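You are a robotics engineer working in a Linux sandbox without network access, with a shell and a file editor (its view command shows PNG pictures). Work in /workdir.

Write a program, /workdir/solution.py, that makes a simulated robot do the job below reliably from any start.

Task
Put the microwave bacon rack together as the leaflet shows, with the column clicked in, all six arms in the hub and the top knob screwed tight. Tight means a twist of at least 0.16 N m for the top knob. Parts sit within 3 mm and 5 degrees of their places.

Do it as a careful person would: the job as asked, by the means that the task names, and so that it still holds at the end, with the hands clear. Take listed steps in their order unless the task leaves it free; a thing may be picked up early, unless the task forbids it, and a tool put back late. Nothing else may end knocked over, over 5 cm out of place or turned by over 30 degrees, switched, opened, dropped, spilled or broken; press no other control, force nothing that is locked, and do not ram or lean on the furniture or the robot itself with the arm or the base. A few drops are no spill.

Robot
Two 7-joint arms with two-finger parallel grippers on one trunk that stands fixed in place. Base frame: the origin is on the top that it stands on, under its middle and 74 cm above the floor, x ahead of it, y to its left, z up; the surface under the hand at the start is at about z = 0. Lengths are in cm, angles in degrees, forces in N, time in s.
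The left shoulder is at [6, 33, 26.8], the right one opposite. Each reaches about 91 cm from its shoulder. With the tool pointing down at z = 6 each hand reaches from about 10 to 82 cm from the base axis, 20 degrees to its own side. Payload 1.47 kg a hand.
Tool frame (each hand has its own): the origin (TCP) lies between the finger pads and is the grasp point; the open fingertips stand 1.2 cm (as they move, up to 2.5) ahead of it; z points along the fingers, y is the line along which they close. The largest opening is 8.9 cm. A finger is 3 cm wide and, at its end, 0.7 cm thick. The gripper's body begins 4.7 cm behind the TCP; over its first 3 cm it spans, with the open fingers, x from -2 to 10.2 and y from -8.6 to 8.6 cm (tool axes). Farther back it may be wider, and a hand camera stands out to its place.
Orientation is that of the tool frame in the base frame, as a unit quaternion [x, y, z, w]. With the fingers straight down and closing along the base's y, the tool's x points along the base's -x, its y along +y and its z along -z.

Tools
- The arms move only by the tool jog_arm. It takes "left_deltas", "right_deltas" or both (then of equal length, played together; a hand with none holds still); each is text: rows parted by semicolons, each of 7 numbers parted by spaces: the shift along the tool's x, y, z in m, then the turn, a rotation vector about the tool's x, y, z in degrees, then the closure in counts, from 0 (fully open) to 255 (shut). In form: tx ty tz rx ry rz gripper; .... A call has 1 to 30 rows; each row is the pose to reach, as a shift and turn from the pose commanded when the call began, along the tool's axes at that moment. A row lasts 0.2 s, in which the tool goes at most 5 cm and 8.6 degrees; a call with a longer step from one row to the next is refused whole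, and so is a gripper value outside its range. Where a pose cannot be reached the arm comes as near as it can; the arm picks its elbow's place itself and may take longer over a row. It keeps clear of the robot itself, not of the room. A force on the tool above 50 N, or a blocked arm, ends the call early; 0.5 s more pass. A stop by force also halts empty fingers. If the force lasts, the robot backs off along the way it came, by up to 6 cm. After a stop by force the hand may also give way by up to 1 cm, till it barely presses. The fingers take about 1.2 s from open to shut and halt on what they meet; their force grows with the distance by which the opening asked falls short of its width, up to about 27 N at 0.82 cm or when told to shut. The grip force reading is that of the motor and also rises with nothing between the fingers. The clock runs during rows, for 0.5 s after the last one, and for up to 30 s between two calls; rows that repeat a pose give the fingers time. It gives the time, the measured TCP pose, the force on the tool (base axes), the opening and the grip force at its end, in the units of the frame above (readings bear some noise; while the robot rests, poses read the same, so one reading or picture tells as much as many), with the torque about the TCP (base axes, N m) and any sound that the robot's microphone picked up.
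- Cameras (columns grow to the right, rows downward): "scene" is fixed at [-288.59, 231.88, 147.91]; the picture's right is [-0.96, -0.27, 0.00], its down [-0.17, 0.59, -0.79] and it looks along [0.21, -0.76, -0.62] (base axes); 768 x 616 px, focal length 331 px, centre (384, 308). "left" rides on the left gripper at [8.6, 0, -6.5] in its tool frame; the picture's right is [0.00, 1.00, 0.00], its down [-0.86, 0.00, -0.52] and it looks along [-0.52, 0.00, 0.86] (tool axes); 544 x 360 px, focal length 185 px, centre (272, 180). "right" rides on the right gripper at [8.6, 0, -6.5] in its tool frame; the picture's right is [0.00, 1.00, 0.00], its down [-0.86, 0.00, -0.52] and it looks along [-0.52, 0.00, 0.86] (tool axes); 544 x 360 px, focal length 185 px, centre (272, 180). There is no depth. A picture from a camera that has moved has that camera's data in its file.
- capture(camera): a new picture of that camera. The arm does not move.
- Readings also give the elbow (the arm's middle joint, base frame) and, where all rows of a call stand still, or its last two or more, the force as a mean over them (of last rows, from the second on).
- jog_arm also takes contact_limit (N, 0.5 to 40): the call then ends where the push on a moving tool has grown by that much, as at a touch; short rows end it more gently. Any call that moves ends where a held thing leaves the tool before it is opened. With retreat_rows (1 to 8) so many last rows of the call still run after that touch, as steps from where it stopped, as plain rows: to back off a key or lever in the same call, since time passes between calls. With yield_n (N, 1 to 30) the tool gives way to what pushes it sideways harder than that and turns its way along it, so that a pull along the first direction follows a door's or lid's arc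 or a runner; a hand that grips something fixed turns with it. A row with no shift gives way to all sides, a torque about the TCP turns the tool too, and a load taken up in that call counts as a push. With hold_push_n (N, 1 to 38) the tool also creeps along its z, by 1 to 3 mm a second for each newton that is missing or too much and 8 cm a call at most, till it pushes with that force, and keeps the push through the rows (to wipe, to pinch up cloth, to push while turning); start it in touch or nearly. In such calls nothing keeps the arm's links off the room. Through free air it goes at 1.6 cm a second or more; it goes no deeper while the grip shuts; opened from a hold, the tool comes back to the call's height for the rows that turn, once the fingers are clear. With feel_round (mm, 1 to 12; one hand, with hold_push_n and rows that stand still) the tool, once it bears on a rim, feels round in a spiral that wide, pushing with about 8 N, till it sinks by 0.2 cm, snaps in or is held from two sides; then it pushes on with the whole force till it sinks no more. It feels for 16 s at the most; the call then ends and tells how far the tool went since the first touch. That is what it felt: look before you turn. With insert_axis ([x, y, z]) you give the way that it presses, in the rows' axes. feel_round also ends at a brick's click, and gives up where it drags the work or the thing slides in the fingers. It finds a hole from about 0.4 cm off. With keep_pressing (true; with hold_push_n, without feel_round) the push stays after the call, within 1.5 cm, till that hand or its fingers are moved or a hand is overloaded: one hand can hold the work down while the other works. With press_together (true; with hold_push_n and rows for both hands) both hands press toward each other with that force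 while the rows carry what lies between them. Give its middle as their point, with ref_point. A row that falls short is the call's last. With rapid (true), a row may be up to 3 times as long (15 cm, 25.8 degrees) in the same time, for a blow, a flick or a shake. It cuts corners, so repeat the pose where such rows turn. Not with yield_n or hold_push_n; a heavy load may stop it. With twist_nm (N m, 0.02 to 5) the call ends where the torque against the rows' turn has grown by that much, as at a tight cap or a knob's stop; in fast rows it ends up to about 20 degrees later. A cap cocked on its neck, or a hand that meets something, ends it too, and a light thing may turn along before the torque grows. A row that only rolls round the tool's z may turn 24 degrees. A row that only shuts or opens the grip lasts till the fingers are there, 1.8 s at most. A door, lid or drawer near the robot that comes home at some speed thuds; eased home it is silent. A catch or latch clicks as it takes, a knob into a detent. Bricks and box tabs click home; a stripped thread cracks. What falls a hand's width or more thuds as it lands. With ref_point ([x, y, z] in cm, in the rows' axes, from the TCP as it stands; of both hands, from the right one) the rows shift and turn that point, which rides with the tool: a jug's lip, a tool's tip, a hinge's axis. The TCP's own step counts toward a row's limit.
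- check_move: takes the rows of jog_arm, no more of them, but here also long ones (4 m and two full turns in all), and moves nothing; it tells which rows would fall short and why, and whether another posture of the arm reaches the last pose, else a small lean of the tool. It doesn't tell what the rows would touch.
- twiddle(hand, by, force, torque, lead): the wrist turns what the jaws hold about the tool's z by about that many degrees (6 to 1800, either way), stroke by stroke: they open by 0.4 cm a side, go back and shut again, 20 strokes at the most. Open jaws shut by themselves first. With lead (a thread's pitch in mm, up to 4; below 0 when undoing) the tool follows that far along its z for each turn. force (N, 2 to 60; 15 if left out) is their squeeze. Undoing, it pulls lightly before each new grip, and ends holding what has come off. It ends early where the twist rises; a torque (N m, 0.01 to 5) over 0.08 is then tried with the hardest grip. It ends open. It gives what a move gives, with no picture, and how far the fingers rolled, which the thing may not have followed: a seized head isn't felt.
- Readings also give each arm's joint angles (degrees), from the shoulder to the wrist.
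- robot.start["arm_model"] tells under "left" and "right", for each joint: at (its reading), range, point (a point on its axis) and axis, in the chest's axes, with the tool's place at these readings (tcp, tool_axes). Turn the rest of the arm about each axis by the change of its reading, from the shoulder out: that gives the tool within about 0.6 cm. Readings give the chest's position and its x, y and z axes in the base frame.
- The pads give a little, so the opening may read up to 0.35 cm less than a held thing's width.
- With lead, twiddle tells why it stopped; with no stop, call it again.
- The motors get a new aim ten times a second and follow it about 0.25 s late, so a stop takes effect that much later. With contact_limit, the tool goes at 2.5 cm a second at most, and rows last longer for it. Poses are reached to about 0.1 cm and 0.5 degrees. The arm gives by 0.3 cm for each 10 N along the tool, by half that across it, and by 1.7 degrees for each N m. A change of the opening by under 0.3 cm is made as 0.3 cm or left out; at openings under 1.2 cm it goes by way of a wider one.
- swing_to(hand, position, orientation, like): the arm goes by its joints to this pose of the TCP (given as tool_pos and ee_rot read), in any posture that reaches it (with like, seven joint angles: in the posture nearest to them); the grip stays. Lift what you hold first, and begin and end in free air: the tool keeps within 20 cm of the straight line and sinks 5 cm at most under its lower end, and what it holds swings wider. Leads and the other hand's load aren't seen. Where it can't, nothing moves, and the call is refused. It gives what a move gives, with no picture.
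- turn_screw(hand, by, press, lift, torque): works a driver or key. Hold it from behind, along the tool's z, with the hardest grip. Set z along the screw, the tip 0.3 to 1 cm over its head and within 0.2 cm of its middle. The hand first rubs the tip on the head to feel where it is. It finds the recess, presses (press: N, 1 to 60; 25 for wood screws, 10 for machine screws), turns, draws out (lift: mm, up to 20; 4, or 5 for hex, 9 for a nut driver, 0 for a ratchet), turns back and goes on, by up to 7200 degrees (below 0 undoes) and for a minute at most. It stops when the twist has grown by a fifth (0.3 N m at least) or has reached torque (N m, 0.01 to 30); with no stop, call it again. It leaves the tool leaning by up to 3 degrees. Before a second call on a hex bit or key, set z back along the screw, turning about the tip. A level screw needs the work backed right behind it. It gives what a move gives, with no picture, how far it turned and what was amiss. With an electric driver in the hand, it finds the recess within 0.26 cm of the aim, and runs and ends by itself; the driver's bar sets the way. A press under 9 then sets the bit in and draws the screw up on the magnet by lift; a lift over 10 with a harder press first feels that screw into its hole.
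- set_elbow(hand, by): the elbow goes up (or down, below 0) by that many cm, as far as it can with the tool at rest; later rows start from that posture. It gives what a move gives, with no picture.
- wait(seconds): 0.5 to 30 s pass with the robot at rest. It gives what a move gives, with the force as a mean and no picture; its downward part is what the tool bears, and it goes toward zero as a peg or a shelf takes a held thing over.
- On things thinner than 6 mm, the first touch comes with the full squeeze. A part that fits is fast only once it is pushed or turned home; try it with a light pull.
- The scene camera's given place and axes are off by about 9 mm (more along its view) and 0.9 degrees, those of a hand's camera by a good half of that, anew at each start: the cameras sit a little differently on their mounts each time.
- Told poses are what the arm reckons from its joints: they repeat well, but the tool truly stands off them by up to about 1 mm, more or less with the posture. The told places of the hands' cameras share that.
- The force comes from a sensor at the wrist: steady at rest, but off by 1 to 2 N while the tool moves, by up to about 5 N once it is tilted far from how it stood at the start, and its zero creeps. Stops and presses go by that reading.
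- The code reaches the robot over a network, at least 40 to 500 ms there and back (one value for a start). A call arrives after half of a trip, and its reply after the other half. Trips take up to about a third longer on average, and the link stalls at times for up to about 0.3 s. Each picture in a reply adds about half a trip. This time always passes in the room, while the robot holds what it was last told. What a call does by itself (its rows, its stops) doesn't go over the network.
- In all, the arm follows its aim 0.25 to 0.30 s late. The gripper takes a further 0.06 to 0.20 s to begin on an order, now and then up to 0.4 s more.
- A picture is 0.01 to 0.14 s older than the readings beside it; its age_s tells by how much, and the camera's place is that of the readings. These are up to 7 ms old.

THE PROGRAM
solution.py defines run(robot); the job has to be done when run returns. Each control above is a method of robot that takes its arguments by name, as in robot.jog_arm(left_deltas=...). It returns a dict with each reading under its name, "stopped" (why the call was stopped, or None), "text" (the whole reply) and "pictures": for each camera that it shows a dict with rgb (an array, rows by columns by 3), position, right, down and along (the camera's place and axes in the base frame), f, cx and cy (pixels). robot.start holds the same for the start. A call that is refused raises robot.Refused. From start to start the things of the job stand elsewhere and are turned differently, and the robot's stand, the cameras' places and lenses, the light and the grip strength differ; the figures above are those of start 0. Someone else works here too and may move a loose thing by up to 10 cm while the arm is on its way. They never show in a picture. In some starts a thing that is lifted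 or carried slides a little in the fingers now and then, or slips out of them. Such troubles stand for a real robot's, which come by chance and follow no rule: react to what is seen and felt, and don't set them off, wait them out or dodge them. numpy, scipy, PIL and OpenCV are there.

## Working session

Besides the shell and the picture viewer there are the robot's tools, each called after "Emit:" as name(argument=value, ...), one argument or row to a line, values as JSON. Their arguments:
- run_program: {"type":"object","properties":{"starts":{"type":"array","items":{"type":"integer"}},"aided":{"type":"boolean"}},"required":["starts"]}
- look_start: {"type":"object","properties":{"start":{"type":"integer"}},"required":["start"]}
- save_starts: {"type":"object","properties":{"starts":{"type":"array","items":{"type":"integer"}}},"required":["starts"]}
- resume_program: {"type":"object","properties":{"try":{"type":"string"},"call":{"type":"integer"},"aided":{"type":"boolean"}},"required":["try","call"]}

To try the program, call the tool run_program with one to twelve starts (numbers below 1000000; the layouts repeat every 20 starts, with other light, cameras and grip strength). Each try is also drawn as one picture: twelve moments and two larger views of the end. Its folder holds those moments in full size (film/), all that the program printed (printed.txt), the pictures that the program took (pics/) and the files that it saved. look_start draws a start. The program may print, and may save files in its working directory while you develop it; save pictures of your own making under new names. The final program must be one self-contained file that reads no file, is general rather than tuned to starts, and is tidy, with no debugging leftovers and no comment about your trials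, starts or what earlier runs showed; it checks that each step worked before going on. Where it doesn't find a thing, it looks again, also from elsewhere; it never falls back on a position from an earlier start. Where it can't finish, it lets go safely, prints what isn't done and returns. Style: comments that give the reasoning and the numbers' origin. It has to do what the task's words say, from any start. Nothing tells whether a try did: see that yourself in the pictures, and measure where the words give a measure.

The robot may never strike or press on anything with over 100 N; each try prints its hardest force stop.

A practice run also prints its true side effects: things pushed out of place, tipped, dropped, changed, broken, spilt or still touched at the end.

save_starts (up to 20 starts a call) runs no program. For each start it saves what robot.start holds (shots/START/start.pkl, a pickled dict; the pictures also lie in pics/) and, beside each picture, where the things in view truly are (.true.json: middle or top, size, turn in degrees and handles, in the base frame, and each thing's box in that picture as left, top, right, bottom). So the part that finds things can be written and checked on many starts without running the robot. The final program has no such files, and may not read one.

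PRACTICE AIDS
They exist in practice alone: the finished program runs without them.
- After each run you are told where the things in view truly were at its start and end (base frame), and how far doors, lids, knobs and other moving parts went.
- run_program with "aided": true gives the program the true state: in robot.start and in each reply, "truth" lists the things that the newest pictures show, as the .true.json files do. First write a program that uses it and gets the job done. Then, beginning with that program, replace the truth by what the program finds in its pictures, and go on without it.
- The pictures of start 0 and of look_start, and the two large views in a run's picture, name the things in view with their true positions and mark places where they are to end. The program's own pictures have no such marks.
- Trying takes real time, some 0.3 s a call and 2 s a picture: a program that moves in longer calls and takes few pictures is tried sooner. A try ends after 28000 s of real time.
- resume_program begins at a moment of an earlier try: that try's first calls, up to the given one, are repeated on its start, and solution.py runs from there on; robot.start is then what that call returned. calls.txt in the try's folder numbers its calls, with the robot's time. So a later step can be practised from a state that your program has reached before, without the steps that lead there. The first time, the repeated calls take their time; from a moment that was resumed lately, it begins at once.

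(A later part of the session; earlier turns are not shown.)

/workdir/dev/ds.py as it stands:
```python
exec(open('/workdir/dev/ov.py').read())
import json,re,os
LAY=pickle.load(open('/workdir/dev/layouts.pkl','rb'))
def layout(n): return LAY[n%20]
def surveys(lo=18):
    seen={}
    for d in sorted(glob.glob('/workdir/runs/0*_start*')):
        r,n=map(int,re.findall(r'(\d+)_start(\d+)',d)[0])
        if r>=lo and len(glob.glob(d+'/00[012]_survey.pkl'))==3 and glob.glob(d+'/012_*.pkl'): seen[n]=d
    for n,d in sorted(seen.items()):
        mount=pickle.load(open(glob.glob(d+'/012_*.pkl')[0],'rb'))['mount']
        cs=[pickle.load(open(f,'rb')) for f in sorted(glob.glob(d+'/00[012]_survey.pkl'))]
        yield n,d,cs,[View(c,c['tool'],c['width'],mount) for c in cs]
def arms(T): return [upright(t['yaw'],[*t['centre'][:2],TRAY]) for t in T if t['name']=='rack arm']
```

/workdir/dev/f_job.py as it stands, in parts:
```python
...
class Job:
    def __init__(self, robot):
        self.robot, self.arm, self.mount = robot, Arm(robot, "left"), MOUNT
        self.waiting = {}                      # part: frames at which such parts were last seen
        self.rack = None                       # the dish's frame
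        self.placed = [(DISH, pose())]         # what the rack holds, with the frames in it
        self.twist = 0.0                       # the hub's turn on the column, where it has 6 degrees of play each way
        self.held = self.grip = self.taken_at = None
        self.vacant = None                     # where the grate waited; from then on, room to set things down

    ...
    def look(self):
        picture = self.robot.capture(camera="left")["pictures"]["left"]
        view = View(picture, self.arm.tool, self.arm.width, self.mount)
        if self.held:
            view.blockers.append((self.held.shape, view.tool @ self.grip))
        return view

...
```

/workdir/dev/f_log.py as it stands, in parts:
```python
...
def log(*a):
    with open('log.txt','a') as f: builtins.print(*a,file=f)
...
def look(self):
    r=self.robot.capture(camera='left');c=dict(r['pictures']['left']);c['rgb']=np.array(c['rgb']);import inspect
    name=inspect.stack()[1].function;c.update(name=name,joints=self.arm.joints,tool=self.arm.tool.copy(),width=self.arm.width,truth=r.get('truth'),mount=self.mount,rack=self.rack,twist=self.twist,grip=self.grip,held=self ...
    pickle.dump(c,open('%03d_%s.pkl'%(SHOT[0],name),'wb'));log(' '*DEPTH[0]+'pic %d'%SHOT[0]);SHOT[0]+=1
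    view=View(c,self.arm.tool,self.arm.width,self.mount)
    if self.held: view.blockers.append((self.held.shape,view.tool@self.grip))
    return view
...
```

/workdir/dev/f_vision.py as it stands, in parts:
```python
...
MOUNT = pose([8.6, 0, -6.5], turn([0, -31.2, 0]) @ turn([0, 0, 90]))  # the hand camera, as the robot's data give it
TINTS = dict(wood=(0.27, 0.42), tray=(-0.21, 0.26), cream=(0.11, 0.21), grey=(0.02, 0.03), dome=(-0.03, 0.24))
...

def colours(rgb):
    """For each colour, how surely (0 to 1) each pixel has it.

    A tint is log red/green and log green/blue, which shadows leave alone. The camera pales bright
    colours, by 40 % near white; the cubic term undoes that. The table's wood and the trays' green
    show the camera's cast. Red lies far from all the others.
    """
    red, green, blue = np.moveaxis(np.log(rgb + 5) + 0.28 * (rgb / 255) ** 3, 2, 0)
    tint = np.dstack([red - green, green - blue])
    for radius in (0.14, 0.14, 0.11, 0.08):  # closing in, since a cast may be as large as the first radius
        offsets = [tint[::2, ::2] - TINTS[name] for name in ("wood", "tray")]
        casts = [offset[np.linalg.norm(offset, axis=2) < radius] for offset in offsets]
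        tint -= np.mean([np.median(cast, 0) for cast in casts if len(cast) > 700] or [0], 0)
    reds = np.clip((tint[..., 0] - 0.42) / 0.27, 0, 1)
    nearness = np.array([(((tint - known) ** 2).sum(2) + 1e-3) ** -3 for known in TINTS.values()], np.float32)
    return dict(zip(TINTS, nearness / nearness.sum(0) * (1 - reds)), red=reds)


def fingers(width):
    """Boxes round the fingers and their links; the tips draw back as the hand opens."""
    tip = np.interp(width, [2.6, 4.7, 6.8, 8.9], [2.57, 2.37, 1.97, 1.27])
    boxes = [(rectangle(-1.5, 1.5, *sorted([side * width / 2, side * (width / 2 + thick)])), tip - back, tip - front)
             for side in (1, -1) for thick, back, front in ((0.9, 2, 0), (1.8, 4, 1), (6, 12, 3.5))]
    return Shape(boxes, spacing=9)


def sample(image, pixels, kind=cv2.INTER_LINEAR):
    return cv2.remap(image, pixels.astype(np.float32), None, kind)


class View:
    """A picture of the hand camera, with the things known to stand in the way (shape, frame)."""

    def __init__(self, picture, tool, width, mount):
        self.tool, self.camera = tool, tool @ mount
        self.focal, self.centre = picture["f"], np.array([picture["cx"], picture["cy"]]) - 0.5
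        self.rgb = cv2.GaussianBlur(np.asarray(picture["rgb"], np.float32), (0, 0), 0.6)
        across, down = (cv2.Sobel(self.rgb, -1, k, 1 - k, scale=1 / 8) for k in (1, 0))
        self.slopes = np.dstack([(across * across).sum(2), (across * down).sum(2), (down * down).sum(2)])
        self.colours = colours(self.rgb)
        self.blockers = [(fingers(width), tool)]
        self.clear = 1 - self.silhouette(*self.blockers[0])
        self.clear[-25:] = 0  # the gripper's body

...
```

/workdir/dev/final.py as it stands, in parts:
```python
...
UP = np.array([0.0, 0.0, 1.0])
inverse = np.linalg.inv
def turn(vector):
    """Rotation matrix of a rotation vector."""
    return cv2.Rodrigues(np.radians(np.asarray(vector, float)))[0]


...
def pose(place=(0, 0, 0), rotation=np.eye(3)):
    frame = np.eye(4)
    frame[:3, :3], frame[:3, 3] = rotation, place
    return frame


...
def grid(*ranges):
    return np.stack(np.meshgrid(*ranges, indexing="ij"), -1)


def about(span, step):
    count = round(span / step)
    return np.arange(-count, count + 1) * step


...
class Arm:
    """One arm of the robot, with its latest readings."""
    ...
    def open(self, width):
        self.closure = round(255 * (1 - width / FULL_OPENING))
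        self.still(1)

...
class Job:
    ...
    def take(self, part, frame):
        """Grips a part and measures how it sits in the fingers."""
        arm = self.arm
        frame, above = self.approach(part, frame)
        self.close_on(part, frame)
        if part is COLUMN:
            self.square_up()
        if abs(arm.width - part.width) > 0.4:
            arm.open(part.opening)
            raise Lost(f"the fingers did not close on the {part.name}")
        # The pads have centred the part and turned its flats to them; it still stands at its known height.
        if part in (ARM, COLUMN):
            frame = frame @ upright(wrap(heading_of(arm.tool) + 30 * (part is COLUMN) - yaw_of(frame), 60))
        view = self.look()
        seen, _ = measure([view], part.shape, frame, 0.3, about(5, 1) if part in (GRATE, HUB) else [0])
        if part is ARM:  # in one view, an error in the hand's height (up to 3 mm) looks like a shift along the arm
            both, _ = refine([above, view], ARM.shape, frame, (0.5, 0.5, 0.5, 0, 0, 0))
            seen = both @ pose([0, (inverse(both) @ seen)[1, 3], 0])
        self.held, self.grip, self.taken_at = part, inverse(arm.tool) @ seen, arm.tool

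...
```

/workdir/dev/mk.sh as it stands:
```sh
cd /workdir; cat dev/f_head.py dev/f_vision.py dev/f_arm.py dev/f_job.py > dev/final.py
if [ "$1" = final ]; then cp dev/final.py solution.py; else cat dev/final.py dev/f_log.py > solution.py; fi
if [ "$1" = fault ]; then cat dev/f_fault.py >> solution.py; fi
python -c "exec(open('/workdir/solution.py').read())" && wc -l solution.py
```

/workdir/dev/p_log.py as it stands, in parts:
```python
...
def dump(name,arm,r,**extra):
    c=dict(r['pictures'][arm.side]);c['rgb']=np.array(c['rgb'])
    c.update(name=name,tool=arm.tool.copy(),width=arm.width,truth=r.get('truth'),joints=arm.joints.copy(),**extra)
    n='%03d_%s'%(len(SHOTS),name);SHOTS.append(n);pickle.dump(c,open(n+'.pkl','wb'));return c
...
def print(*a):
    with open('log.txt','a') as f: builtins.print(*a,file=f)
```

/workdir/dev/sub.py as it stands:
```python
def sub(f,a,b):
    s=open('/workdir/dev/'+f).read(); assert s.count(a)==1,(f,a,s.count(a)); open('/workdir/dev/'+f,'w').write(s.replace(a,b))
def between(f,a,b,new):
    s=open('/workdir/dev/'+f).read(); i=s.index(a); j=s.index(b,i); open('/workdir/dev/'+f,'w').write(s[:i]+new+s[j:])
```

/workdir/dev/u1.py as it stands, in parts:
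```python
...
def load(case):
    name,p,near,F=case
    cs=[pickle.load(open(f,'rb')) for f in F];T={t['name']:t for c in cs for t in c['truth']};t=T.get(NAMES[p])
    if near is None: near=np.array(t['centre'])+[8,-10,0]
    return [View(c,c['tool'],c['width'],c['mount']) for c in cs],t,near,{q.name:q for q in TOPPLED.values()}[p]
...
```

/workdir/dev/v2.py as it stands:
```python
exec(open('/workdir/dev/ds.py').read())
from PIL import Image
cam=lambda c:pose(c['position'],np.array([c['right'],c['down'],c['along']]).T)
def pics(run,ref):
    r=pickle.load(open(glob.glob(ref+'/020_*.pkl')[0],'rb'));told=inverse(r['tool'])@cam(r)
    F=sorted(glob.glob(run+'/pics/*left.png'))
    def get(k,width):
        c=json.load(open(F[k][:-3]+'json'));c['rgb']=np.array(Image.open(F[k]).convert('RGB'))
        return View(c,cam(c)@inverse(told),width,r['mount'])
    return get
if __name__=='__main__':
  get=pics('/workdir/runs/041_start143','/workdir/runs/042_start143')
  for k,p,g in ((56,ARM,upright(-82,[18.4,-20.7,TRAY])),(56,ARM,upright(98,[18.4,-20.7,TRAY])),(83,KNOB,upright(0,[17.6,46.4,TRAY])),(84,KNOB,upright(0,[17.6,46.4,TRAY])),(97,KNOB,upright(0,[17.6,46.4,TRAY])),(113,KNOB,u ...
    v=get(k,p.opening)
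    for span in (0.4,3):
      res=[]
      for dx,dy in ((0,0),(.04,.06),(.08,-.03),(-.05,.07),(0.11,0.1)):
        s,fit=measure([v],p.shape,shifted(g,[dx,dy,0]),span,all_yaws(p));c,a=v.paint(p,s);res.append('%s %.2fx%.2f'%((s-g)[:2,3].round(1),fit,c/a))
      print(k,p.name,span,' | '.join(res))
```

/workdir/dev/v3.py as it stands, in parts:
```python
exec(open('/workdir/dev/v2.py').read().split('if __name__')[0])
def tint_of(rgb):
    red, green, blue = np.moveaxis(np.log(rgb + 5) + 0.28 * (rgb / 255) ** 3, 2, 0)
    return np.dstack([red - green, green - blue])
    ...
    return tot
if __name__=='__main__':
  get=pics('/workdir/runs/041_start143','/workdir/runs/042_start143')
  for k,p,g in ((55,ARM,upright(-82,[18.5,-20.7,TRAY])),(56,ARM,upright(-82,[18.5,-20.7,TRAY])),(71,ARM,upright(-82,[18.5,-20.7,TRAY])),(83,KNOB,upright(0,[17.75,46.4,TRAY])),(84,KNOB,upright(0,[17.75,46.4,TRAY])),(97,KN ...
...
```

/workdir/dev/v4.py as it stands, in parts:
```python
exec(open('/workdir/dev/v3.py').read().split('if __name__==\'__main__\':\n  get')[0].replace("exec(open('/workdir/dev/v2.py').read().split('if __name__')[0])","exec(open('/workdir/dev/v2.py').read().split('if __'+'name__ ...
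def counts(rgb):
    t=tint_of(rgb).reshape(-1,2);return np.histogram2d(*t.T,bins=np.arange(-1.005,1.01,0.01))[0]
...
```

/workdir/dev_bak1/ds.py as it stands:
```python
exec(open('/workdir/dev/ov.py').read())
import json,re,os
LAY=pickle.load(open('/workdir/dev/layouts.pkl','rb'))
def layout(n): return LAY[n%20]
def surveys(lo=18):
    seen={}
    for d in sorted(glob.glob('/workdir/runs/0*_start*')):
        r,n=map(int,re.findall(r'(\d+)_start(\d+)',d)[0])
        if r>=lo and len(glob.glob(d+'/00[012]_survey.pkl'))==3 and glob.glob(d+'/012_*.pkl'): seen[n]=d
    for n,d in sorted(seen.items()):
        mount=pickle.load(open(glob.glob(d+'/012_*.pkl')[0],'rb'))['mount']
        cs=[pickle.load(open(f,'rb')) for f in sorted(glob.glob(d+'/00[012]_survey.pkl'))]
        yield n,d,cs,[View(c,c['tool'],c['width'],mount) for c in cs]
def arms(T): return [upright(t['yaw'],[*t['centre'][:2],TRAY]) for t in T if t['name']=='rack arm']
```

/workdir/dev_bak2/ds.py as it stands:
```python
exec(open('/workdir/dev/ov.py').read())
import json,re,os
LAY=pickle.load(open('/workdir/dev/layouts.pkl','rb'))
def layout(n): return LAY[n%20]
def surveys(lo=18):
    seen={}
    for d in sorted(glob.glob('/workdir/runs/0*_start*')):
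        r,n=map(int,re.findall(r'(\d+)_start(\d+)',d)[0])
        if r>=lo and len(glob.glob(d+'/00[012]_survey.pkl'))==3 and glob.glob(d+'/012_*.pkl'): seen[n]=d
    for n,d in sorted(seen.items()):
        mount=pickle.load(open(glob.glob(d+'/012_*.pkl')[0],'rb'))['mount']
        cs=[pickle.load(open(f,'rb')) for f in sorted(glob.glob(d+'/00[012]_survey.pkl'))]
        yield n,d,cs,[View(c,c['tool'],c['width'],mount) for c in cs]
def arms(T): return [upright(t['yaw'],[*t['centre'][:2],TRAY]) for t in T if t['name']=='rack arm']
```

```bash
cd /workdir; export OMP_NUM_THREADS=1 OPENBLAS_NUM_THREADS=1
python - <<'E'
exec(open('dev/sub.py').read())
between('f_vision.py','def colours(rgb):','def fingers(width):','''class Palette:
    """Tells colours apart by their tint: log red/green and log green/blue, which shadows leave alone."""

    def __init__(self):
        self.counts = np.zeros((200, 200))  # the pixels of all pictures so far, by tint from -1 to 1

    def cast(self, tint):
        """The camera's cast: the shift at which both the table's wood and the trays' green are most common."""
        self.counts += np.histogram2d(*tint.reshape(-1, 2).T, 200, [(-1, 1), (-1, 1)])[0]
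        common, casts = cv2.GaussianBlur(self.counts.T, (0, 0), 3), grid(about(0.4, 0.01), about(0.4, 0.01))
        wood, tray = (sample(common, 100 * (casts + TINTS[name] + 1) - 0.5) for name in ("wood", "tray"))
        cast = casts.reshape(-1, 2)[(wood * tray).argmax()]
        for _ in range(2):  # the light differs a little from place to place
            offsets = [tint[::2, ::2] - cast - TINTS[name] for name in ("wood", "tray")]
            close = [offset[np.linalg.norm(offset, axis=2) < 0.08] for offset in offsets]
            cast += np.mean([np.median(offset, 0) for offset in close if len(offset) > 700] or [0], 0)
        return cast

    def colours(self, rgb):
        """For each colour, how surely (0 to 1) each pixel has it. Red lies far from all the others."""
        # The camera pales bright colours, by 40 % near white; the cubic term undoes that.
        red, green, blue = np.moveaxis(np.log(rgb + 5) + 0.28 * (rgb / 255) ** 3, 2, 0)
        tint = np.dstack([red - green, green - blue])
        tint -= self.cast(tint)
        reds = np.clip((tint[..., 0] - 0.42) / 0.27, 0, 1)
        nearness = np.array([(((tint - known) ** 2).sum(2) + 1e-3) ** -3 for known in TINTS.values()], np.float32)
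        return dict(zip(TINTS, nearness / nearness.sum(0) * (1 - reds)), red=reds)


''')
sub('f_vision.py','def __init__(self, picture, tool, width, mount):','def __init__(self, picture, tool, width, mount, palette):')
sub('f_vision.py','self.colours = colours(self.rgb)','self.colours = palette.colours(self.rgb)')
sub('f_job.py','View(picture, self.arm.tool, self.arm.width, self.mount)','View(picture, self.arm.tool, self.arm.width, self.mount, self.palette)')
sub('f_job.py','''        self.robot, self.arm, self.mount = robot, Arm(robot, "left"), MOUNT
''','''        self.robot, self.arm = robot, Arm(robot, "left")
        self.mount, self.palette = MOUNT, Palette()
''')
sub('f_log.py','View(c,self.arm.tool,self.arm.width,self.mount)','View(c,self.arm.tool,self.arm.width,self.mount,self.palette)')
E
sh dev/mk.sh; head -12 dev/ov.py
cat >> dev/ds.py <<'E'
_vi=View.__init__
View.__init__=lambda s,c,t,w,m,p=None:_vi(s,c,t,w,m,p or Palette())
E
cat > dev/v5.py <<'E'
exec(open('/workdir/dev/v3.py').read().split('if __name__==\'__main__\':\n  get')[0].replace("exec(open('/workdir/dev/v2.py').read().split('if __name__')[0])","exec(open('/workdir/dev/v2.py').read().split('if __'+'name__')[0])"))
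for n in (43,143,30,85):
    d=sorted(glob.glob('/workdir/runs/0*_start%d'%n))[-1];P=Palette();s=''
    for k,f in enumerate(sorted(glob.glob(d+'/pics/*left.png'))[1:]):
        rgb=cv2.GaussianBlur(np.array(Image.open(f).convert('RGB'),np.float32),(0,0),0.6);c=P.cast(tint_of(rgb))
        if k%4==0: s+=' %d,%d/%d,%d'%(*(100*c).round(),*(100*cast(rgb)).round())
    print(n,s)
E
python dev/v5.py
```

```text
1495 solution.py
import sys,pickle,glob,numpy as np,cv2
exec(open('/workdir/dev/final.py').read())
from PIL import Image, ImageDraw
np.set_printoptions(precision=2,suppress=True,linewidth=190)
PARTS={p.name:p for p in (DISH,GRATE,COLUMN,HUB,ARM,SHIELD,KNOB)}
def fm(x): return '<%.2f %.2f %.2f y%.1f t%.1f>'%(*x[:3,3],yaw_of(x) if x[2,2]>0 else heading_of(x),np.degrees(np.arccos(min(1,abs(x[2,2])))))
def load(run,n):
    f=glob.glob('/workdir/runs/%s/%03d_*.pkl'%(run,n))[0];c=pickle.load(open(f,'rb'))
    return c,View(c,c['tool'],c['width'],c['mount'])
def zoom(c,view,items,centre=None,half=(60,50),sc=6,gain=1.0):
    if centre is None: centre=np.vstack([view.edges(s,f)[1] for s,f,*_ in items[:1]]).mean(0)
    x0,y0=int(centre[0]-half[0]),int(centre[1]-half[1])
43  -1,0/-3,0 -5,0/-5,0 -2,-1/-3,0 -5,-1/-6,-1 -5,-1/-5,-1 -4,-1/-5,-1 -4,-2/-5,-2 -5,-2/-6,-1 -4,0/-5,0 -2,-2/-2,-2 -4,0/-5,0 -4,0/-5,1 -2,-3/-2,-3 -5,0/-6,0 -1,-1/-7,0 -5,-2/-5,-2 -1,-2/-5,-1 -3,-3/-3,-2 -5,-1/-7,0 -5,-2/-9,0 -5,-1/-9,3
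143  -15,-9/-15,-9 -15,-9/-15,-9 -15,-10/-15,-10 -15,-10/3,-7 -14,-10/-14,-10 -15,-10/-15,-10 -15,-10/-15,-10 -16,-9/-16,-9 -15,-8/-15,-8 -15,-10/11,-11 -16,-9/4,-9 -15,-9/-15,-9 -15,-8/-15,-8 -14,-8/-14,-8 -16,-9/3,-9 -15,-10/0,0 -15,-9/-15,-9 -14,-10/-14,-10 -14,-9/-14,-9 -16,-8/-16,-8 -16,-9/-16,-9 -15,-9/-15,-9
30  3,6/3,6 4,6/4,6 3,4/3,4 4,7/4,7 3,5/3,5 2,4/2,4 2,5/2,5 5,4/5,4 5,5/5,5 3,6/3,6 4,5/4,5 5,5/5,5 4,7/4,7 4,4/3,3 5,6/5,6 3,6/3,6 5,5/5,5 3,6/3,6 2,6/2,6 3,6/3,6
85  -2,7/-2,7 -2,6/-2,6 -3,7/-3,7 -2,9/-3,9 -2,9/-3,9 -2,7/-2,7 -4,9/-5,9 -3,7/-3,7 -3,8/-3,8 0,5/0,5 -2,9/-2,9 -3,8/-3,9 0,5/0,5 -2,8/-3,8 -2,9/-3,9 -2,7/-2,7 -3,7/-3,7 0,8/0,9 -3,10/-5,12 -3,9/-3,9 -3,9/-3,9
```

Emit:
save_starts(
  starts=[220,221,222,223,224,225,226,227,228,229,230,231,232,233,234,235,236,237,238,239],
)

```text
shots/220: start.pkl, pics/000_scene.true.json, pics/000_right.true.json, pics/000_left.true.json
shots/221: start.pkl, pics/000_scene.true.json, pics/000_right.true.json, pics/000_left.true.json
shots/222: start.pkl, pics/000_scene.true.json, pics/000_right.true.json, pics/000_left.true.json
shots/223: start.pkl, pics/000_scene.true.json, pics/000_right.true.json, pics/000_left.true.json
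shots/224: start.pkl, pics/000_scene.true.json, pics/000_right.true.json, pics/000_left.true.json
shots/225: start.pkl, pics/000_scene.true.json, pics/000_right.true.json, pics/000_left.true.json
shots/226: start.pkl, pics/000_scene.true.json, pics/000_right.true.json, pics/000_left.true.json
shots/227: start.pkl, pics/000_scene.true.json, pics/000_right.true.json, pics/000_left.true.json
shots/228: start.pkl, pics/000_scene.true.json, pics/000_right.true.json, pics/000_left.true.json
shots/229: start.pkl, pics/000_scene.true.json, pics/000_right.true.json, pics/000_left.true.json
shots/230: start.pkl, pics/000_scene.true.json, pics/000_right.true.json, pics/000_left.true.json
shots/231: start.pkl, pics/000_scene.true.json, pics/000_right.true.json, pics/000_left.true.json
shots/232: start.pkl, pics/000_scene.true.json, pics/000_right.true.json, pics/000_left.true.json
shots/233: start.pkl, pics/000_scene.true.json, pics/000_right.true.json, pics/000_left.true.json
shots/234: start.pkl, pics/000_scene.true.json, pics/000_right.true.json, pics/000_left.true.json
shots/235: start.pkl, pics/000_scene.true.json, pics/000_right.true.json, pics/000_left.true.json
shots/236: start.pkl, pics/000_scene.true.json, pics/000_right.true.json, pics/000_left.true.json
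shots/237: start.pkl, pics/000_scene.true.json, pics/000_right.true.json, pics/000_left.true.json
shots/238: start.pkl, pics/000_scene.true.json, pics/000_right.true.json, pics/000_left.true.json
shots/239: start.pkl, pics/000_scene.true.json, pics/000_right.true.json, pics/000_left.true.json
```

Emit:
save_starts(
  starts=[240,241,242,243,244,245,246,247,248,249,250,251,252,253,254,255,256,257,258,259],
)

```text
shots/240: start.pkl, pics/000_scene.true.json, pics/000_right.true.json, pics/000_left.true.json
shots/241: start.pkl, pics/000_scene.true.json, pics/000_right.true.json, pics/000_left.true.json
shots/242: start.pkl, pics/000_scene.true.json, pics/000_right.true.json, pics/000_left.true.json
shots/243: start.pkl, pics/000_scene.true.json, pics/000_right.true.json, pics/000_left.true.json
shots/244: start.pkl, pics/000_scene.true.json, pics/000_right.true.json, pics/000_left.true.json
shots/245: start.pkl, pics/000_scene.true.json, pics/000_right.true.json, pics/000_left.true.json
shots/246: start.pkl, pics/000_scene.true.json, pics/000_right.true.json, pics/000_left.true.json
shots/247: start.pkl, pics/000_scene.true.json, pics/000_right.true.json, pics/000_left.true.json
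shots/248: start.pkl, pics/000_scene.true.json, pics/000_right.true.json, pics/000_left.true.json
shots/249: start.pkl, pics/000_scene.true.json, pics/000_right.true.json, pics/000_left.true.json
shots/250: start.pkl, pics/000_scene.true.json, pics/000_right.true.json, pics/000_left.true.json
shots/251: start.pkl, pics/000_scene.true.json, pics/000_right.true.json, pics/000_left.true.json
shots/252: start.pkl, pics/000_scene.true.json, pics/000_right.true.json, pics/000_left.true.json
shots/253: start.pkl, pics/000_scene.true.json, pics/000_right.true.json, pics/000_left.true.json
shots/254: start.pkl, pics/000_scene.true.json, pics/000_right.true.json, pics/000_left.true.json
shots/255: start.pkl, pics/000_scene.true.json, pics/000_right.true.json, pics/000_left.true.json
shots/256: start.pkl, pics/000_scene.true.json, pics/000_right.true.json, pics/000_left.true.json
shots/257: start.pkl, pics/000_scene.true.json, pics/000_right.true.json, pics/000_left.true.json
shots/258: start.pkl, pics/000_scene.true.json, pics/000_right.true.json, pics/000_left.true.json
shots/259: start.pkl, pics/000_scene.true.json, pics/000_right.true.json, pics/000_left.true.json
```

Emit:
save_starts(
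  starts=[260,261,262,263,264,265,266,267,268,269,270,271,272,273,274,275,276,277,278,279],
)

```text
shots/260: start.pkl, pics/000_scene.true.json, pics/000_right.true.json, pics/000_left.true.json
shots/261: start.pkl, pics/000_scene.true.json, pics/000_right.true.json, pics/000_left.true.json
shots/262: start.pkl, pics/000_scene.true.json, pics/000_right.true.json, pics/000_left.true.json
shots/263: start.pkl, pics/000_scene.true.json, pics/000_right.true.json, pics/000_left.true.json
shots/264: start.pkl, pics/000_scene.true.json, pics/000_right.true.json, pics/000_left.true.json
shots/265: start.pkl, pics/000_scene.true.json, pics/000_right.true.json, pics/000_left.true.json
shots/266: start.pkl, pics/000_scene.true.json, pics/000_right.true.json, pics/000_left.true.json
shots/267: start.pkl, pics/000_scene.true.json, pics/000_right.true.json, pics/000_left.true.json
shots/268: start.pkl, pics/000_scene.true.json, pics/000_right.true.json, pics/000_left.true.json
shots/269: start.pkl, pics/000_scene.true.json, pics/000_right.true.json, pics/000_left.true.json
shots/270: start.pkl, pics/000_scene.true.json, pics/000_right.true.json, pics/000_left.true.json
shots/271: start.pkl, pics/000_scene.true.json, pics/000_right.true.json, pics/000_left.true.json
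shots/272: start.pkl, pics/000_scene.true.json, pics/000_right.true.json, pics/000_left.true.json
shots/273: start.pkl, pics/000_scene.true.json, pics/000_right.true.json, pics/000_left.true.json
shots/274: start.pkl, pics/000_scene.true.json, pics/000_right.true.json, pics/000_left.true.json
shots/275: start.pkl, pics/000_scene.true.json, pics/000_right.true.json, pics/000_left.true.json
shots/276: start.pkl, pics/000_scene.true.json, pics/000_right.true.json, pics/000_left.true.json
shots/277: start.pkl, pics/000_scene.true.json, pics/000_right.true.json, pics/000_left.true.json
shots/278: start.pkl, pics/000_scene.true.json, pics/000_right.true.json, pics/000_left.true.json
shots/279: start.pkl, pics/000_scene.true.json, pics/000_right.true.json, pics/000_left.true.json
```

Emit:
save_starts(
  starts=[280,281,282,283,284,285,286,287,288,289,290,291,292,293,294,295,296,297,298,299],
)

```text
shots/280: start.pkl, pics/000_scene.true.json, pics/000_right.true.json, pics/000_left.true.json
shots/281: start.pkl, pics/000_scene.true.json, pics/000_right.true.json, pics/000_left.true.json
shots/282: start.pkl, pics/000_scene.true.json, pics/000_right.true.json, pics/000_left.true.json
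shots/283: start.pkl, pics/000_scene.true.json, pics/000_right.true.json, pics/000_left.true.json
shots/284: start.pkl, pics/000_scene.true.json, pics/000_right.true.json, pics/000_left.true.json
shots/285: start.pkl, pics/000_scene.true.json, pics/000_right.true.json, pics/000_left.true.json
shots/286: start.pkl, pics/000_scene.true.json, pics/000_right.true.json, pics/000_left.true.json
shots/287: start.pkl, pics/000_scene.true.json, pics/000_right.true.json, pics/000_left.true.json
shots/288: start.pkl, pics/000_scene.true.json, pics/000_right.true.json, pics/000_left.true.json
shots/289: start.pkl, pics/000_scene.true.json, pics/000_right.true.json, pics/000_left.true.json
shots/290: start.pkl, pics/000_scene.true.json, pics/000_right.true.json, pics/000_left.true.json
shots/291: start.pkl, pics/000_scene.true.json, pics/000_right.true.json, pics/000_left.true.json
shots/292: start.pkl, pics/000_scene.true.json, pics/000_right.true.json, pics/000_left.true.json
shots/293: start.pkl, pics/000_scene.true.json, pics/000_right.true.json, pics/000_left.true.json
shots/294: start.pkl, pics/000_scene.true.json, pics/000_right.true.json, pics/000_left.true.json
shots/295: start.pkl, pics/000_scene.true.json, pics/000_right.true.json, pics/000_left.true.json
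shots/296: start.pkl, pics/000_scene.true.json, pics/000_right.true.json, pics/000_left.true.json
shots/297: start.pkl, pics/000_scene.true.json, pics/000_right.true.json, pics/000_left.true.json
shots/298: start.pkl, pics/000_scene.true.json, pics/000_right.true.json, pics/000_left.true.json
shots/299: start.pkl, pics/000_scene.true.json, pics/000_right.true.json, pics/000_left.true.json
```

Emit:
save_starts(
  starts=[300,301,302,303,304,305,306,307,308,309,310,311,312,313,314,315,316,317,318,319],
)

```text
shots/300: start.pkl, pics/000_scene.true.json, pics/000_right.true.json, pics/000_left.true.json
shots/301: start.pkl, pics/000_scene.true.json, pics/000_right.true.json, pics/000_left.true.json
shots/302: start.pkl, pics/000_scene.true.json, pics/000_right.true.json, pics/000_left.true.json
shots/303: start.pkl, pics/000_scene.true.json, pics/000_right.true.json, pics/000_left.true.json
shots/304: start.pkl, pics/000_scene.true.json, pics/000_right.true.json, pics/000_left.true.json
shots/305: start.pkl, pics/000_scene.true.json, pics/000_right.true.json, pics/000_left.true.json
shots/306: start.pkl, pics/000_scene.true.json, pics/000_right.true.json, pics/000_left.true.json
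shots/307: start.pkl, pics/000_scene.true.json, pics/000_right.true.json, pics/000_left.true.json
shots/308: start.pkl, pics/000_scene.true.json, pics/000_right.true.json, pics/000_left.true.json
shots/309: start.pkl, pics/000_scene.true.json, pics/000_right.true.json, pics/000_left.true.json
shots/310: start.pkl, pics/000_scene.true.json, pics/000_right.true.json, pics/000_left.true.json
shots/311: start.pkl, pics/000_scene.true.json, pics/000_right.true.json, pics/000_left.true.json
shots/312: start.pkl, pics/000_scene.true.json, pics/000_right.true.json, pics/000_left.true.json
shots/313: start.pkl, pics/000_scene.true.json, pics/000_right.true.json, pics/000_left.true.json
shots/314: start.pkl, pics/000_scene.true.json, pics/000_right.true.json, pics/000_left.true.json
shots/315: start.pkl, pics/000_scene.true.json, pics/000_right.true.json, pics/000_left.true.json
shots/316: start.pkl, pics/000_scene.true.json, pics/000_right.true.json, pics/000_left.true.json
shots/317: start.pkl, pics/000_scene.true.json, pics/000_right.true.json, pics/000_left.true.json
shots/318: start.pkl, pics/000_scene.true.json, pics/000_right.true.json, pics/000_left.true.json
shots/319: start.pkl, pics/000_scene.true.json, pics/000_right.true.json, pics/000_left.true.json
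```

```bash
cd /workdir; export OMP_NUM_THREADS=1 OPENBLAS_NUM_THREADS=1
cat > dev/v6.py <<'E'
exec(open('/workdir/dev/ds.py').read())
def stats(f):
    raw=np.array(Image.open(f).convert('RGB'),np.float32);rgb=cv2.GaussianBlur(raw,(0,0),0.6)
    r,g,b=np.moveaxis(np.log(rgb+5)+0.28*(rgb/255)**3,2,0);t=np.dstack([r-g,g-b]);c=Palette().cast(t)
    wood=np.linalg.norm(t-c-TINTS['wood'],axis=2)<0.08;G=raw.mean(2)
    hp=G-cv2.blur(G,(3,3));grain=1.48*np.median(np.abs(hp[330:,150:400]))
    g1,g2=(np.hypot(*np.gradient(cv2.GaussianBlur(G,(0,0),s)))[200:330,150:400] for s in (0.5,2));top=g2>np.percentile(g2,97)
    return np.array([np.median(G[wood]) if wood.any() else 0,(raw.max(2)>249).mean()*100,grain,np.percentile(g1[top],80)/np.percentile(g2[top],80),100*c[0],100*c[1]])
old={}
for d in sorted(glob.glob('/workdir/runs/0*_start*')):
    r,n=map(int,re.findall(r'(\d+)_start(\d+)',d)[0])
    if r>=22 and len(glob.glob(d+'/pics/*left.png'))>60: old[n]=d+'/pics/000_left.png'
O={n:stats(f) for n,f in old.items()};N={n:stats('/workdir/shots/%d/pics/000_left.png'%n) for n in range(200,1000) if os.path.exists('/workdir/shots/%d'%n)}
for k,name in enumerate(('bright','clip%','grain','sharp','cast r','cast b')):
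    for lab,S in (('run',O),('new',N)):
        s=sorted(S,key=lambda n:S[n][k]);print(name,lab,'med %.2f'%np.median([S[n][k] for n in S]),' '.join('%d:%.2f'%(n,S[n][k]) for n in s[:3]),'..',' '.join('%d:%.2f'%(n,S[n][k]) for n in s[-3:]))
print('143,147,149,112,43',[O[n].round(2) for n in (143,147,149,112,43)])
pickle.dump((O,N),open('/tmp/cam.pkl','wb'))
E
python dev/v6.py
```

```text
bright run med 124.00 146:89.67 71:91.00 3:92.67 .. 85:156.33 43:157.33 67:157.33
bright new med 125.17 278:86.67 246:95.67 312:97.33 .. 296:151.33 234:152.00 251:154.67
clip% run med 0.12 30:0.00 31:0.00 33:0.00 .. 77:5.03 67:12.76 43:20.43
clip% new med 0.11 206:0.00 209:0.00 216:0.00 .. 234:10.67 251:10.78 211:17.13
grain run med 1.21 46:0.49 145:0.55 26:0.66 .. 124:2.63 122:2.80 142:3.07
grain new med 1.21 221:0.55 253:0.55 262:0.55 .. 200:2.60 289:2.74 306:3.07
sharp run med 2.38 131:1.80 149:1.83 147:1.85 .. 12:3.08 51:3.13 25:3.18
sharp new med 2.40 221:1.82 270:1.84 209:1.85 .. 242:3.11 300:3.13 260:3.13
cast r run med -1.77 143:-14.60 69:-13.46 42:-10.12 .. 40:5.09 76:5.69 120:6.13
cast r new med -1.26 234:-15.34 296:-10.50 225:-9.52 .. 256:5.61 208:6.10 250:7.14
cast b run med -1.01 142:-12.79 143:-8.97 5:-8.25 .. 101:7.30 29:7.39 34:7.46
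cast b new med -0.49 234:-12.45 209:-10.62 296:-10.59 .. 208:7.34 202:7.43 314:8.22
143,147,149,112,43 [array([115.33,   0.  ,   1.48,   1.97, -14.6 ,  -8.97]), array([147.33,   2.38,   2.3 ,   1.85,  -2.11,  -0.41]), array([119.  ,   0.  ,   0.99,   1.83,  -5.72,  -7.54]), array([110.  ,   0.  ,   0.93,   2.34,   0.04,  -0.88]), array([157.33,  20.43,   1.04,   2.57,  -3.22,  -1.95])]
```

```bash
cd /workdir; export OMP_NUM_THREADS=1 OPENBLAS_NUM_THREADS=1
cat > dev/v7.py <<'E'
exec(open('/workdir/dev/ds.py').read())
O,N=pickle.load(open('/tmp/cam.pkl','rb'));S={**O,**N}
rows=[]
for d in sorted(glob.glob('/workdir/runs/0*_start*')):
    r,n=map(int,re.findall(r'(\d+)_start(\d+)',d)[0])
    if r<int(sys.argv[1]) or n not in S or not os.path.exists(d+'/log.txt'): continue
    for blk in open(d+'/log.txt').read().split('>fit (')[1:]:
        if not blk.startswith('arm'): continue
        L=re.findall(r'lower \(<(\S+) (\S+) (\S+) y(\S+) t\S+>\)  -> (\S+) <(\S+) (\S+) (\S+) ',blk)
        if not L: continue
        L=np.array(L,float);e=turn(UP*-L[0,3])[:2,:2]@(L[-1,5:7]-L[0,:2])
        rows.append((r,n,S[n][3],len(L),blk.count('press (6'),*e,L[0,3],int(blk[4])))
R=np.array(rows)
for lo,hi in ((0,2.0),(2.0,2.3),(2.3,2.6),(2.6,4)):
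    m=(R[:,2]>lo)&(R[:,2]<=hi);print(lo,hi,m.sum(),'touched %.2f'%(R[m,4]>0).mean(),'2nd %.2f'%(R[m,3]>1).mean(),'feel %.2f'%(R[m,3]>2).mean(),'max tries',R[m,3].max(),'mean',R[m,5:7].mean(0))
for r in R[R[:,3]>1]: print('%d %d sharp %.2f lowers %d presses %d  err %.2f %.2f heading %.0f pocket %d'%tuple(r))
E
python dev/v7.py 28
```

```text
0 2.0 41 touched 0.32 2nd 0.24 feel 0.15 max tries 3.0 mean [-0.06  0.01]
2.0 2.3 147 touched 0.16 2nd 0.05 feel 0.02 max tries 3.0 mean [-0.02  0.  ]
2.3 2.6 203 touched 0.11 2nd 0.02 feel 0.01 max tries 3.0 mean [-0.  0.]
2.6 4 102 touched 0.09 2nd 0.02 feel 0.00 max tries 2.0 mean [0. 0.]
29 7 sharp 1.93 lowers 3 presses 2  err -0.09 0.12 heading 4 pocket 0
29 7 sharp 1.93 lowers 3 presses 4  err -0.23 0.00 heading -115 pocket 4
29 7 sharp 1.93 lowers 3 presses 2  err -0.29 0.00 heading -55 pocket 5
30 34 sharp 2.43 lowers 3 presses 2  err -0.16 -0.03 heading -82 pocket 5
31 77 sharp 2.16 lowers 3 presses 2  err -0.19 0.06 heading -102 pocket 4
32 82 sharp 2.12 lowers 2 presses 3  err -0.10 0.02 heading 58 pocket 1
32 87 sharp 2.12 lowers 2 presses 4  err -0.06 0.09 heading 62 pocket 1
32 88 sharp 2.57 lowers 3 presses 3  err -0.10 0.04 heading 31 pocket 1
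36 10 sharp 2.06 lowers 3 presses 3  err -0.21 -0.11 heading -72 pocket 5
36 11 sharp 2.29 lowers 2 presses 2  err -0.07 -0.01 heading -44 pocket 0
37 12 sharp 3.08 lowers 2 presses 3  err -0.14 0.19 heading -19 pocket 0
37 8 sharp 2.51 lowers 2 presses 1  err -0.13 -0.02 heading -30 pocket 0
38 112 sharp 2.34 lowers 3 presses 2  err -0.22 0.06 heading -79 pocket 5
39 122 sharp 2.64 lowers 2 presses 3  err -0.12 0.02 heading -62 pocket 5
39 131 sharp 1.80 lowers 2 presses 1  err -0.10 0.10 heading 15 pocket 0
40 129 sharp 2.14 lowers 3 presses 2  err -0.30 0.08 heading -1 pocket 0
40 129 sharp 2.14 lowers 2 presses 2  err -0.11 -0.03 heading -119 pocket 4
42 143 sharp 1.97 lowers 3 presses 3  err -0.19 0.09 heading -21 pocket 0
42 143 sharp 1.97 lowers 2 presses 1  err -0.03 -0.08 heading 40 pocket 1
42 147 sharp 1.85 lowers 2 presses 1  err -0.08 -0.05 heading 4 pocket 0
42 147 sharp 1.85 lowers 3 presses 10  err -0.19 0.15 heading -118 pocket 4
42 149 sharp 1.83 lowers 2 presses 2  err -0.19 0.03 heading -1 pocket 0
42 149 sharp 1.83 lowers 3 presses 5  err -0.23 -0.05 heading -122 pocket 4
```

```bash
cd /workdir; export OMP_NUM_THREADS=1 OPENBLAS_NUM_THREADS=1
cat >> dev/v7.py <<'E'
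m=R[:,4]>0
print('touched along',np.histogram(R[m,5],[-1,-.2,-.15,-.1,-.05,0,.05,.1,.15,1])[0],'side',np.histogram(R[m,6],[-1,-.2,-.15,-.1,-.05,0,.05,.1,.15,1])[0])
print('free along',np.histogram(R[~m,5],[-1,-.2,-.15,-.1,-.05,0,.05,.1,.15,1])[0],'side',np.histogram(R[~m,6],[-1,-.2,-.15,-.1,-.05,0,.05,.1,.15,1])[0])
for k in range(6): q=R[:,8]==k;print('pocket',k,'touched %.2f'%m[q].mean(),R[q,5:7].mean(0),R[q&m,5].round(2))
E
python dev/v7.py 28 | tail -8; awk '/>fit \(arm 4\)/,/>fit \(arm 2/' runs/042_start149/log.txt | grep -v "press (6\|DIP" | cut -c1-150
```

```text
touched along [ 6  6 13 13 18  8  4  0  0] side [ 0  0  1  8 19 23 14  2  1]
free along [  0   1  10  56 138 155  60   5   0] side [  0   0   3  48 166 136  68   3   1]
pocket 0 touched 0.22 [-0.   -0.01] [-0.04 -0.09 -0.03 -0.08 -0.05 -0.05 -0.13  0.02 -0.07 -0.14 -0.13 -0.06 -0.05 -0.1  -0.3  -0.19 -0.08 -0.19]
pocket 1 touched 0.11 [ 0.01 -0.03] [ 0.03 -0.04 -0.1  -0.06 -0.1  -0.12  0.04 -0.05 -0.03]
pocket 2 touched 0.05 [-0.03 -0.03] [-0.01  0.09 -0.13 -0.02]
pocket 3 touched 0.14 [-0.03  0.01] [ 0.02 -0.1   0.03 -0.02  0.04 -0.15  0.07 -0.07 -0.11 -0.04 -0.12  0.06]
pocket 4 touched 0.17 [-0.02  0.05] [-0.04  0.07 -0.23 -0.19 -0.05 -0.03 -0.12  0.   -0.13 -0.01 -0.04 -0.11 -0.19 -0.23]
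pocket 5 touched 0.14 [0.   0.02] [-0.06 -0.05 -0.03 -0.29  0.03 -0.16 -0.07 -0.21 -0.22 -0.12 -0.04]
>fit (arm 4)
  pic 49
  measure <22.23 -19.84 0.45 y-93.5 t0.0> moved 0.10 0.9 fit 0.96
  pic 50
  measure <22.24 -19.95 0.45 y-93.3 t0.0> moved 0.10 0.3 fit 0.82
  measure <22.24 -19.95 0.45 y-93.3 t0.0> moved 0.00 -0.0 fit 0.82
  measure <22.25 -19.74 0.45 y86.8 t0.0> moved 0.20 0.1 fit 0.73
  pic 51
  measure <22.19 -20.04 0.45 y-93.2 t0.0> moved 0.11 -0.0 fit 0.62
 take (arm <22.15 -19.91 0.45 y-94.4 t0.0>)  -> None <22.31 -18.62 4.85 y-93.2 t0.0> F[-0.3  0.4 -0.2] T0.00 w1.00 
  pic 52
  in_hand (arm <-1.11 -0.04 4.19 y0.0 t0.0>)  -> <-1.08 -0.04 4.20 y0.0 t0.8> 
  measure <28.20 19.14 0.00 y-0.9 t0.0> moved 0.02 -0.2 fit 0.77
  pic 53
  in_hand (arm <-1.11 -0.04 4.19 y0.0 t0.0>)  -> <-1.07 -0.04 4.21 y0.0 t1.0> 
  measure <28.20 19.14 0.00 y-0.8 t0.0> moved 0.00 -0.1 fit 0.68
 line_up (arm 4)  -> <26.26 15.94 18.62 y-121.9 t1.0> <26.26 16.00 21.81 y-122.4 t1.4> F[-0.7  0.1 -0.3] T0.01 w1.00 
 lower (<26.26 15.94 18.62 y-121.9 t1.0>)  -> 1.71 <26.21 15.92 20.33 y-122.3 t1.4> F[-0.1  0.5  5.7] T0.00 w1.00 
  pic 54
  in_hand (arm <-1.11 -0.04 4.19 y0.0 t0.0>)  -> <-1.08 -0.04 4.20 y0.0 t0.8> 
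  measure <28.22 19.21 0.00 y-0.1 t0.0> moved 0.08 0.6 fit 0.74
  pic 55
  in_hand (arm <-1.11 -0.04 4.19 y0.0 t0.0>)  -> <-1.07 -0.04 4.21 y0.0 t1.0> 
  measure <28.23 19.20 0.00 y-0.9 t0.0> moved 0.01 -0.1 fit 0.68
 line_up (arm 4)  -> <26.31 15.99 18.62 y-121.4 t1.0> <26.28 15.97 21.97 y-121.3 t1.0> F[-0.6  0.2 -0.4] T0.00 w1.00 
 lower (<26.31 15.99 18.62 y-121.4 t1.0>)  -> 1.69 <26.27 15.84 20.31 y-121.3 t0.9> F[-1.1  0.3  5.9] T0.02 w1.00 
   TEXT the left tool went since the first touch: [0.06, 0.34, -1.53]
   TEXT stopped in row 5 (left hand): it sank and bears again, or is held from two sides; the commanded pose is now the measured one
 press (8 5) {'feel_round': 3} -> None <26.30 16.18 18.78 y-121.3 t1.2> F[0.  0.3 1.4] T0.00 w1.00 STOP
 lower (<26.31 15.99 18.62 y-121.4 t1.0>)  -> 0.15 <26.34 16.16 18.77 y-121.3 t1.2> F[-0.5  0.5  1. ] T0.01 w1.00 STOP
  pic 56
  measure <28.17 19.25 0.00 y-0.5 t0.0> moved 0.08 0.2 fit 0.66
 inspect (arm 4)  -> (<25.70 15.12 14.40 y-121.2 t3.0> 0.15) twist -0.5
>fit (arm 2)
```

```bash
cd /workdir; export OMP_NUM_THREADS=1 OPENBLAS_NUM_THREADS=1
cat > dev/v8.py <<'E'
exec(open('/workdir/dev/ds.py').read())
rows=[]
for d in sorted(glob.glob('/workdir/runs/0*_start*')):
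    r,n=map(int,re.findall(r'(\d+)_start(\d+)',d)[0])
    if r<28 or r==30 or not os.path.exists(d+'/log.txt'): continue
    for blk in open(d+'/log.txt').read().split('>fit (')[1:]:
        if not blk.startswith('arm'): continue
        L=re.findall(r'lower \(<(\S+) (\S+) (\S+) y(\S+) t\S+>\)  -> (\S+) <(\S+) (\S+) (\S+) ',blk)
        G=re.findall(r'in_hand \(arm <(\S+) (\S+) (\S+) .*?-> <(\S+) (\S+) (\S+) y\S+ t(\S+)>',blk)
        if not L or len(G)<2: continue
        L=np.array(L,float);e=turn(UP*-L[0,3])[:2,:2]@(L[-1,5:7]-L[0,:2])
        rows.append((r,n,len(L),blk.count('press (6'),e[0],*np.array(G[1],float),L[-1,4]))
R=np.array(rows);print(len(R),'grip x',np.percentile(R[:,5],[0,5,25,50,75,95,100]),'z',np.percentile(R[:,7],[0,5,25,50,75,95,100]))
for lo,hi in ((-2,-1.5),(-1.5,-1.42),(-1.42,-1.36),(-1.36,-1.3),(-1.3,-1.24),(-1.24,-1.18),(-1.18,0)):
    m=(R[:,5]>lo)&(R[:,5]<=hi)
    if m.any(): print(lo,hi,m.sum(),'touched %.2f 2nd %.2f err %.3f z %.2f left %.2f'%((R[m,3]>0).mean(),(R[m,2]>1).mean(),R[m,4].mean(),R[m,7].mean(),R[m,-1].mean()))
dx=R[:,8]-R[:,5]
for lo,hi in ((-2,-0.02),(-0.02,0.015),(0.015,0.04),(0.04,2)):
    m=(dx>lo)&(dx<=hi)
    if m.any(): print('dx',lo,hi,m.sum(),'touched %.2f 2nd %.2f err %.3f'%((R[m,3]>0).mean(),(R[m,2]>1).mean(),R[m,4].mean()))
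print(R[R[:,2]>1][:,[0,1,4,5,7,8,10,11,12]])
E
python dev/v8.py
```

```text
471 grip x [-1.56 -1.48 -1.42 -1.37 -1.32 -1.22 -1.06] z [4.04 4.19 4.31 4.35 4.4  4.47 4.65]
-2 -1.5 16 touched 0.06 2nd 0.00 err 0.036 z 4.43 left -0.08
-1.5 -1.42 116 touched 0.07 2nd 0.01 err 0.016 z 4.40 left -0.06
-1.42 -1.36 146 touched 0.09 2nd 0.02 err 0.001 z 4.37 left -0.03
-1.36 -1.3 115 touched 0.12 2nd 0.02 err -0.019 z 4.33 left 0.02
-1.3 -1.24 42 touched 0.31 2nd 0.19 err -0.054 z 4.27 left 0.08
-1.24 -1.18 26 touched 0.35 2nd 0.15 err -0.076 z 4.21 left 0.08
-1.18 0 10 touched 0.70 2nd 0.40 err -0.112 z 4.17 left 0.13
dx -2 -0.02 42 touched 0.17 2nd 0.00 err 0.021
dx -0.02 0.015 252 touched 0.06 2nd 0.02 err 0.001
dx 0.015 0.04 78 touched 0.18 2nd 0.08 err -0.031
dx 0.04 2 99 touched 0.29 2nd 0.12 err -0.036
[[ 29.     7.    -0.09  -1.26   4.21  -1.23   4.23   0.7    0.08]
 [ 29.     7.    -0.23  -1.25   4.16  -1.19   4.13   1.5    0.26]
 [ 29.     7.    -0.29  -1.22   4.22  -1.21   4.22   0.1    0.16]
 [ 31.    77.    -0.19  -1.42   4.3   -1.22   4.52   4.2    0.06]
 [ 32.    82.    -0.1   -1.21   4.22  -1.19   4.21   0.2    0.21]
 [ 32.    87.    -0.06  -1.27   4.28  -1.26   4.29   0.2    0.15]
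 [ 32.    88.    -0.1   -1.37   4.26  -1.31   4.23   1.1    0.04]
 [ 36.    10.    -0.21  -1.14   4.33  -1.12   4.36   0.8    0.17]
 [ 36.    11.    -0.07  -1.32   4.3   -1.26   4.29   1.2    0.16]
 [ 37.    12.    -0.14  -1.29   4.23  -1.28   4.24   0.3    0.15]
 [ 37.     8.    -0.13  -1.36   4.3   -1.29   4.3    1.5    0.19]
 [ 38.   112.    -0.22  -1.34   4.32  -1.33   4.28   0.2    0.12]
 [ 39.   122.    -0.12  -1.39   4.35  -1.36   4.35   0.4    0.03]
 [ 39.   131.    -0.1   -1.22   4.17  -1.09   4.35   2.7    0.2 ]
 [ 40.   129.    -0.3   -1.24   4.19  -0.74   4.76   9.5    0.18]
 [ 40.   129.    -0.11  -1.17   4.14  -1.12   4.13   1.1    0.19]
 [ 42.   143.    -0.19  -1.27   4.19  -1.24   4.2    0.4    0.14]
 [ 42.   143.    -0.03  -1.25   4.28  -1.21   4.31   0.9    0.15]
 [ 42.   147.    -0.08  -1.28   4.15  -1.23   4.19   0.8    0.12]
 [ 42.   147.    -0.19  -1.21   4.16  -0.98   4.42   4.8    0.13]
 [ 42.   149.    -0.19  -1.15   4.17  -1.11   4.17   0.8    0.28]
 [ 42.   149.    -0.23  -1.11   4.19  -1.07   4.21   1.     0.15]]
```

```bash
cd /workdir; export OMP_NUM_THREADS=1 OPENBLAS_NUM_THREADS=1
cat > dev/v9.py <<'E'
exec(open('/workdir/dev/v8.py').read().split('R=np.array(rows)')[0].replace("L[-1,4]))","L[-1,4],np.linalg.norm(np.array(re.findall(r'take \\(arm <(\\S+) (\\S+)',blk)[-1],float)-[6,33])))"))
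R=np.array(rows);ok=(R[:,11]<1.6);R=R[ok]
for lo,hi in ((0,54),(54,58),(58,62),(62,99),(0,99)):
    m=(R[:,13]>lo)&(R[:,13]<=hi);z,x,left=R[m,7],R[m,5],R[m,12]
    true=z+left
    print(lo,hi,m.sum(),'grip z %.2f±%.3f x %.2f±%.3f'%(z.mean(),z.std(),x.mean(),x.std()),'true z %.2f±%.3f'%(true.mean(),true.std()),'rms by shrink',[round(float(np.std(true-(4.4+k*(z-4.4)))),3) for k in (0,.25,.5,.75,1)],'err slope %.2f'%np.polyfit(x,R[m,4],1)[0])
E
python dev/v9.py
```

```text
0 54 60 grip z 4.36±0.072 x -1.38±0.073 true z 4.34±0.060 rms by shrink [0.06, 0.055, 0.055, 0.061, 0.071] err slope -0.28
54 58 133 grip z 4.34±0.082 x -1.36±0.083 true z 4.33±0.092 rms by shrink [0.092, 0.083, 0.079, 0.08, 0.087] err slope -0.38
58 62 136 grip z 4.34±0.090 x -1.36±0.085 true z 4.33±0.081 rms by shrink [0.081, 0.073, 0.072, 0.078, 0.089] err slope -0.42
62 99 63 grip z 4.35±0.103 x -1.37±0.083 true z 4.36±0.096 rms by shrink [0.096, 0.084, 0.078, 0.081, 0.091] err slope -0.38
0 99 392 grip z 4.34±0.088 x -1.36±0.083 true z 4.33±0.085 rms by shrink [0.085, 0.077, 0.074, 0.077, 0.086] err slope -0.38
```

```bash
cd /workdir; python - <<'E'
exec(open('dev/sub.py').read())
sub('f_job.py','''            seen = both @ pose([0, (inverse(both) @ seen)[1, 3], 0])
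''','''            both = (both + frame) / 2  # two views tell the two apart, but are no surer than the hand's height
            seen = both @ pose([0, (inverse(both) @ seen)[1, 3], 0])
''')
E
sh dev/mk.sh; cp dev/f_*.py dev/final.py dev_bak3/
```

```text
1496 solution.py
```

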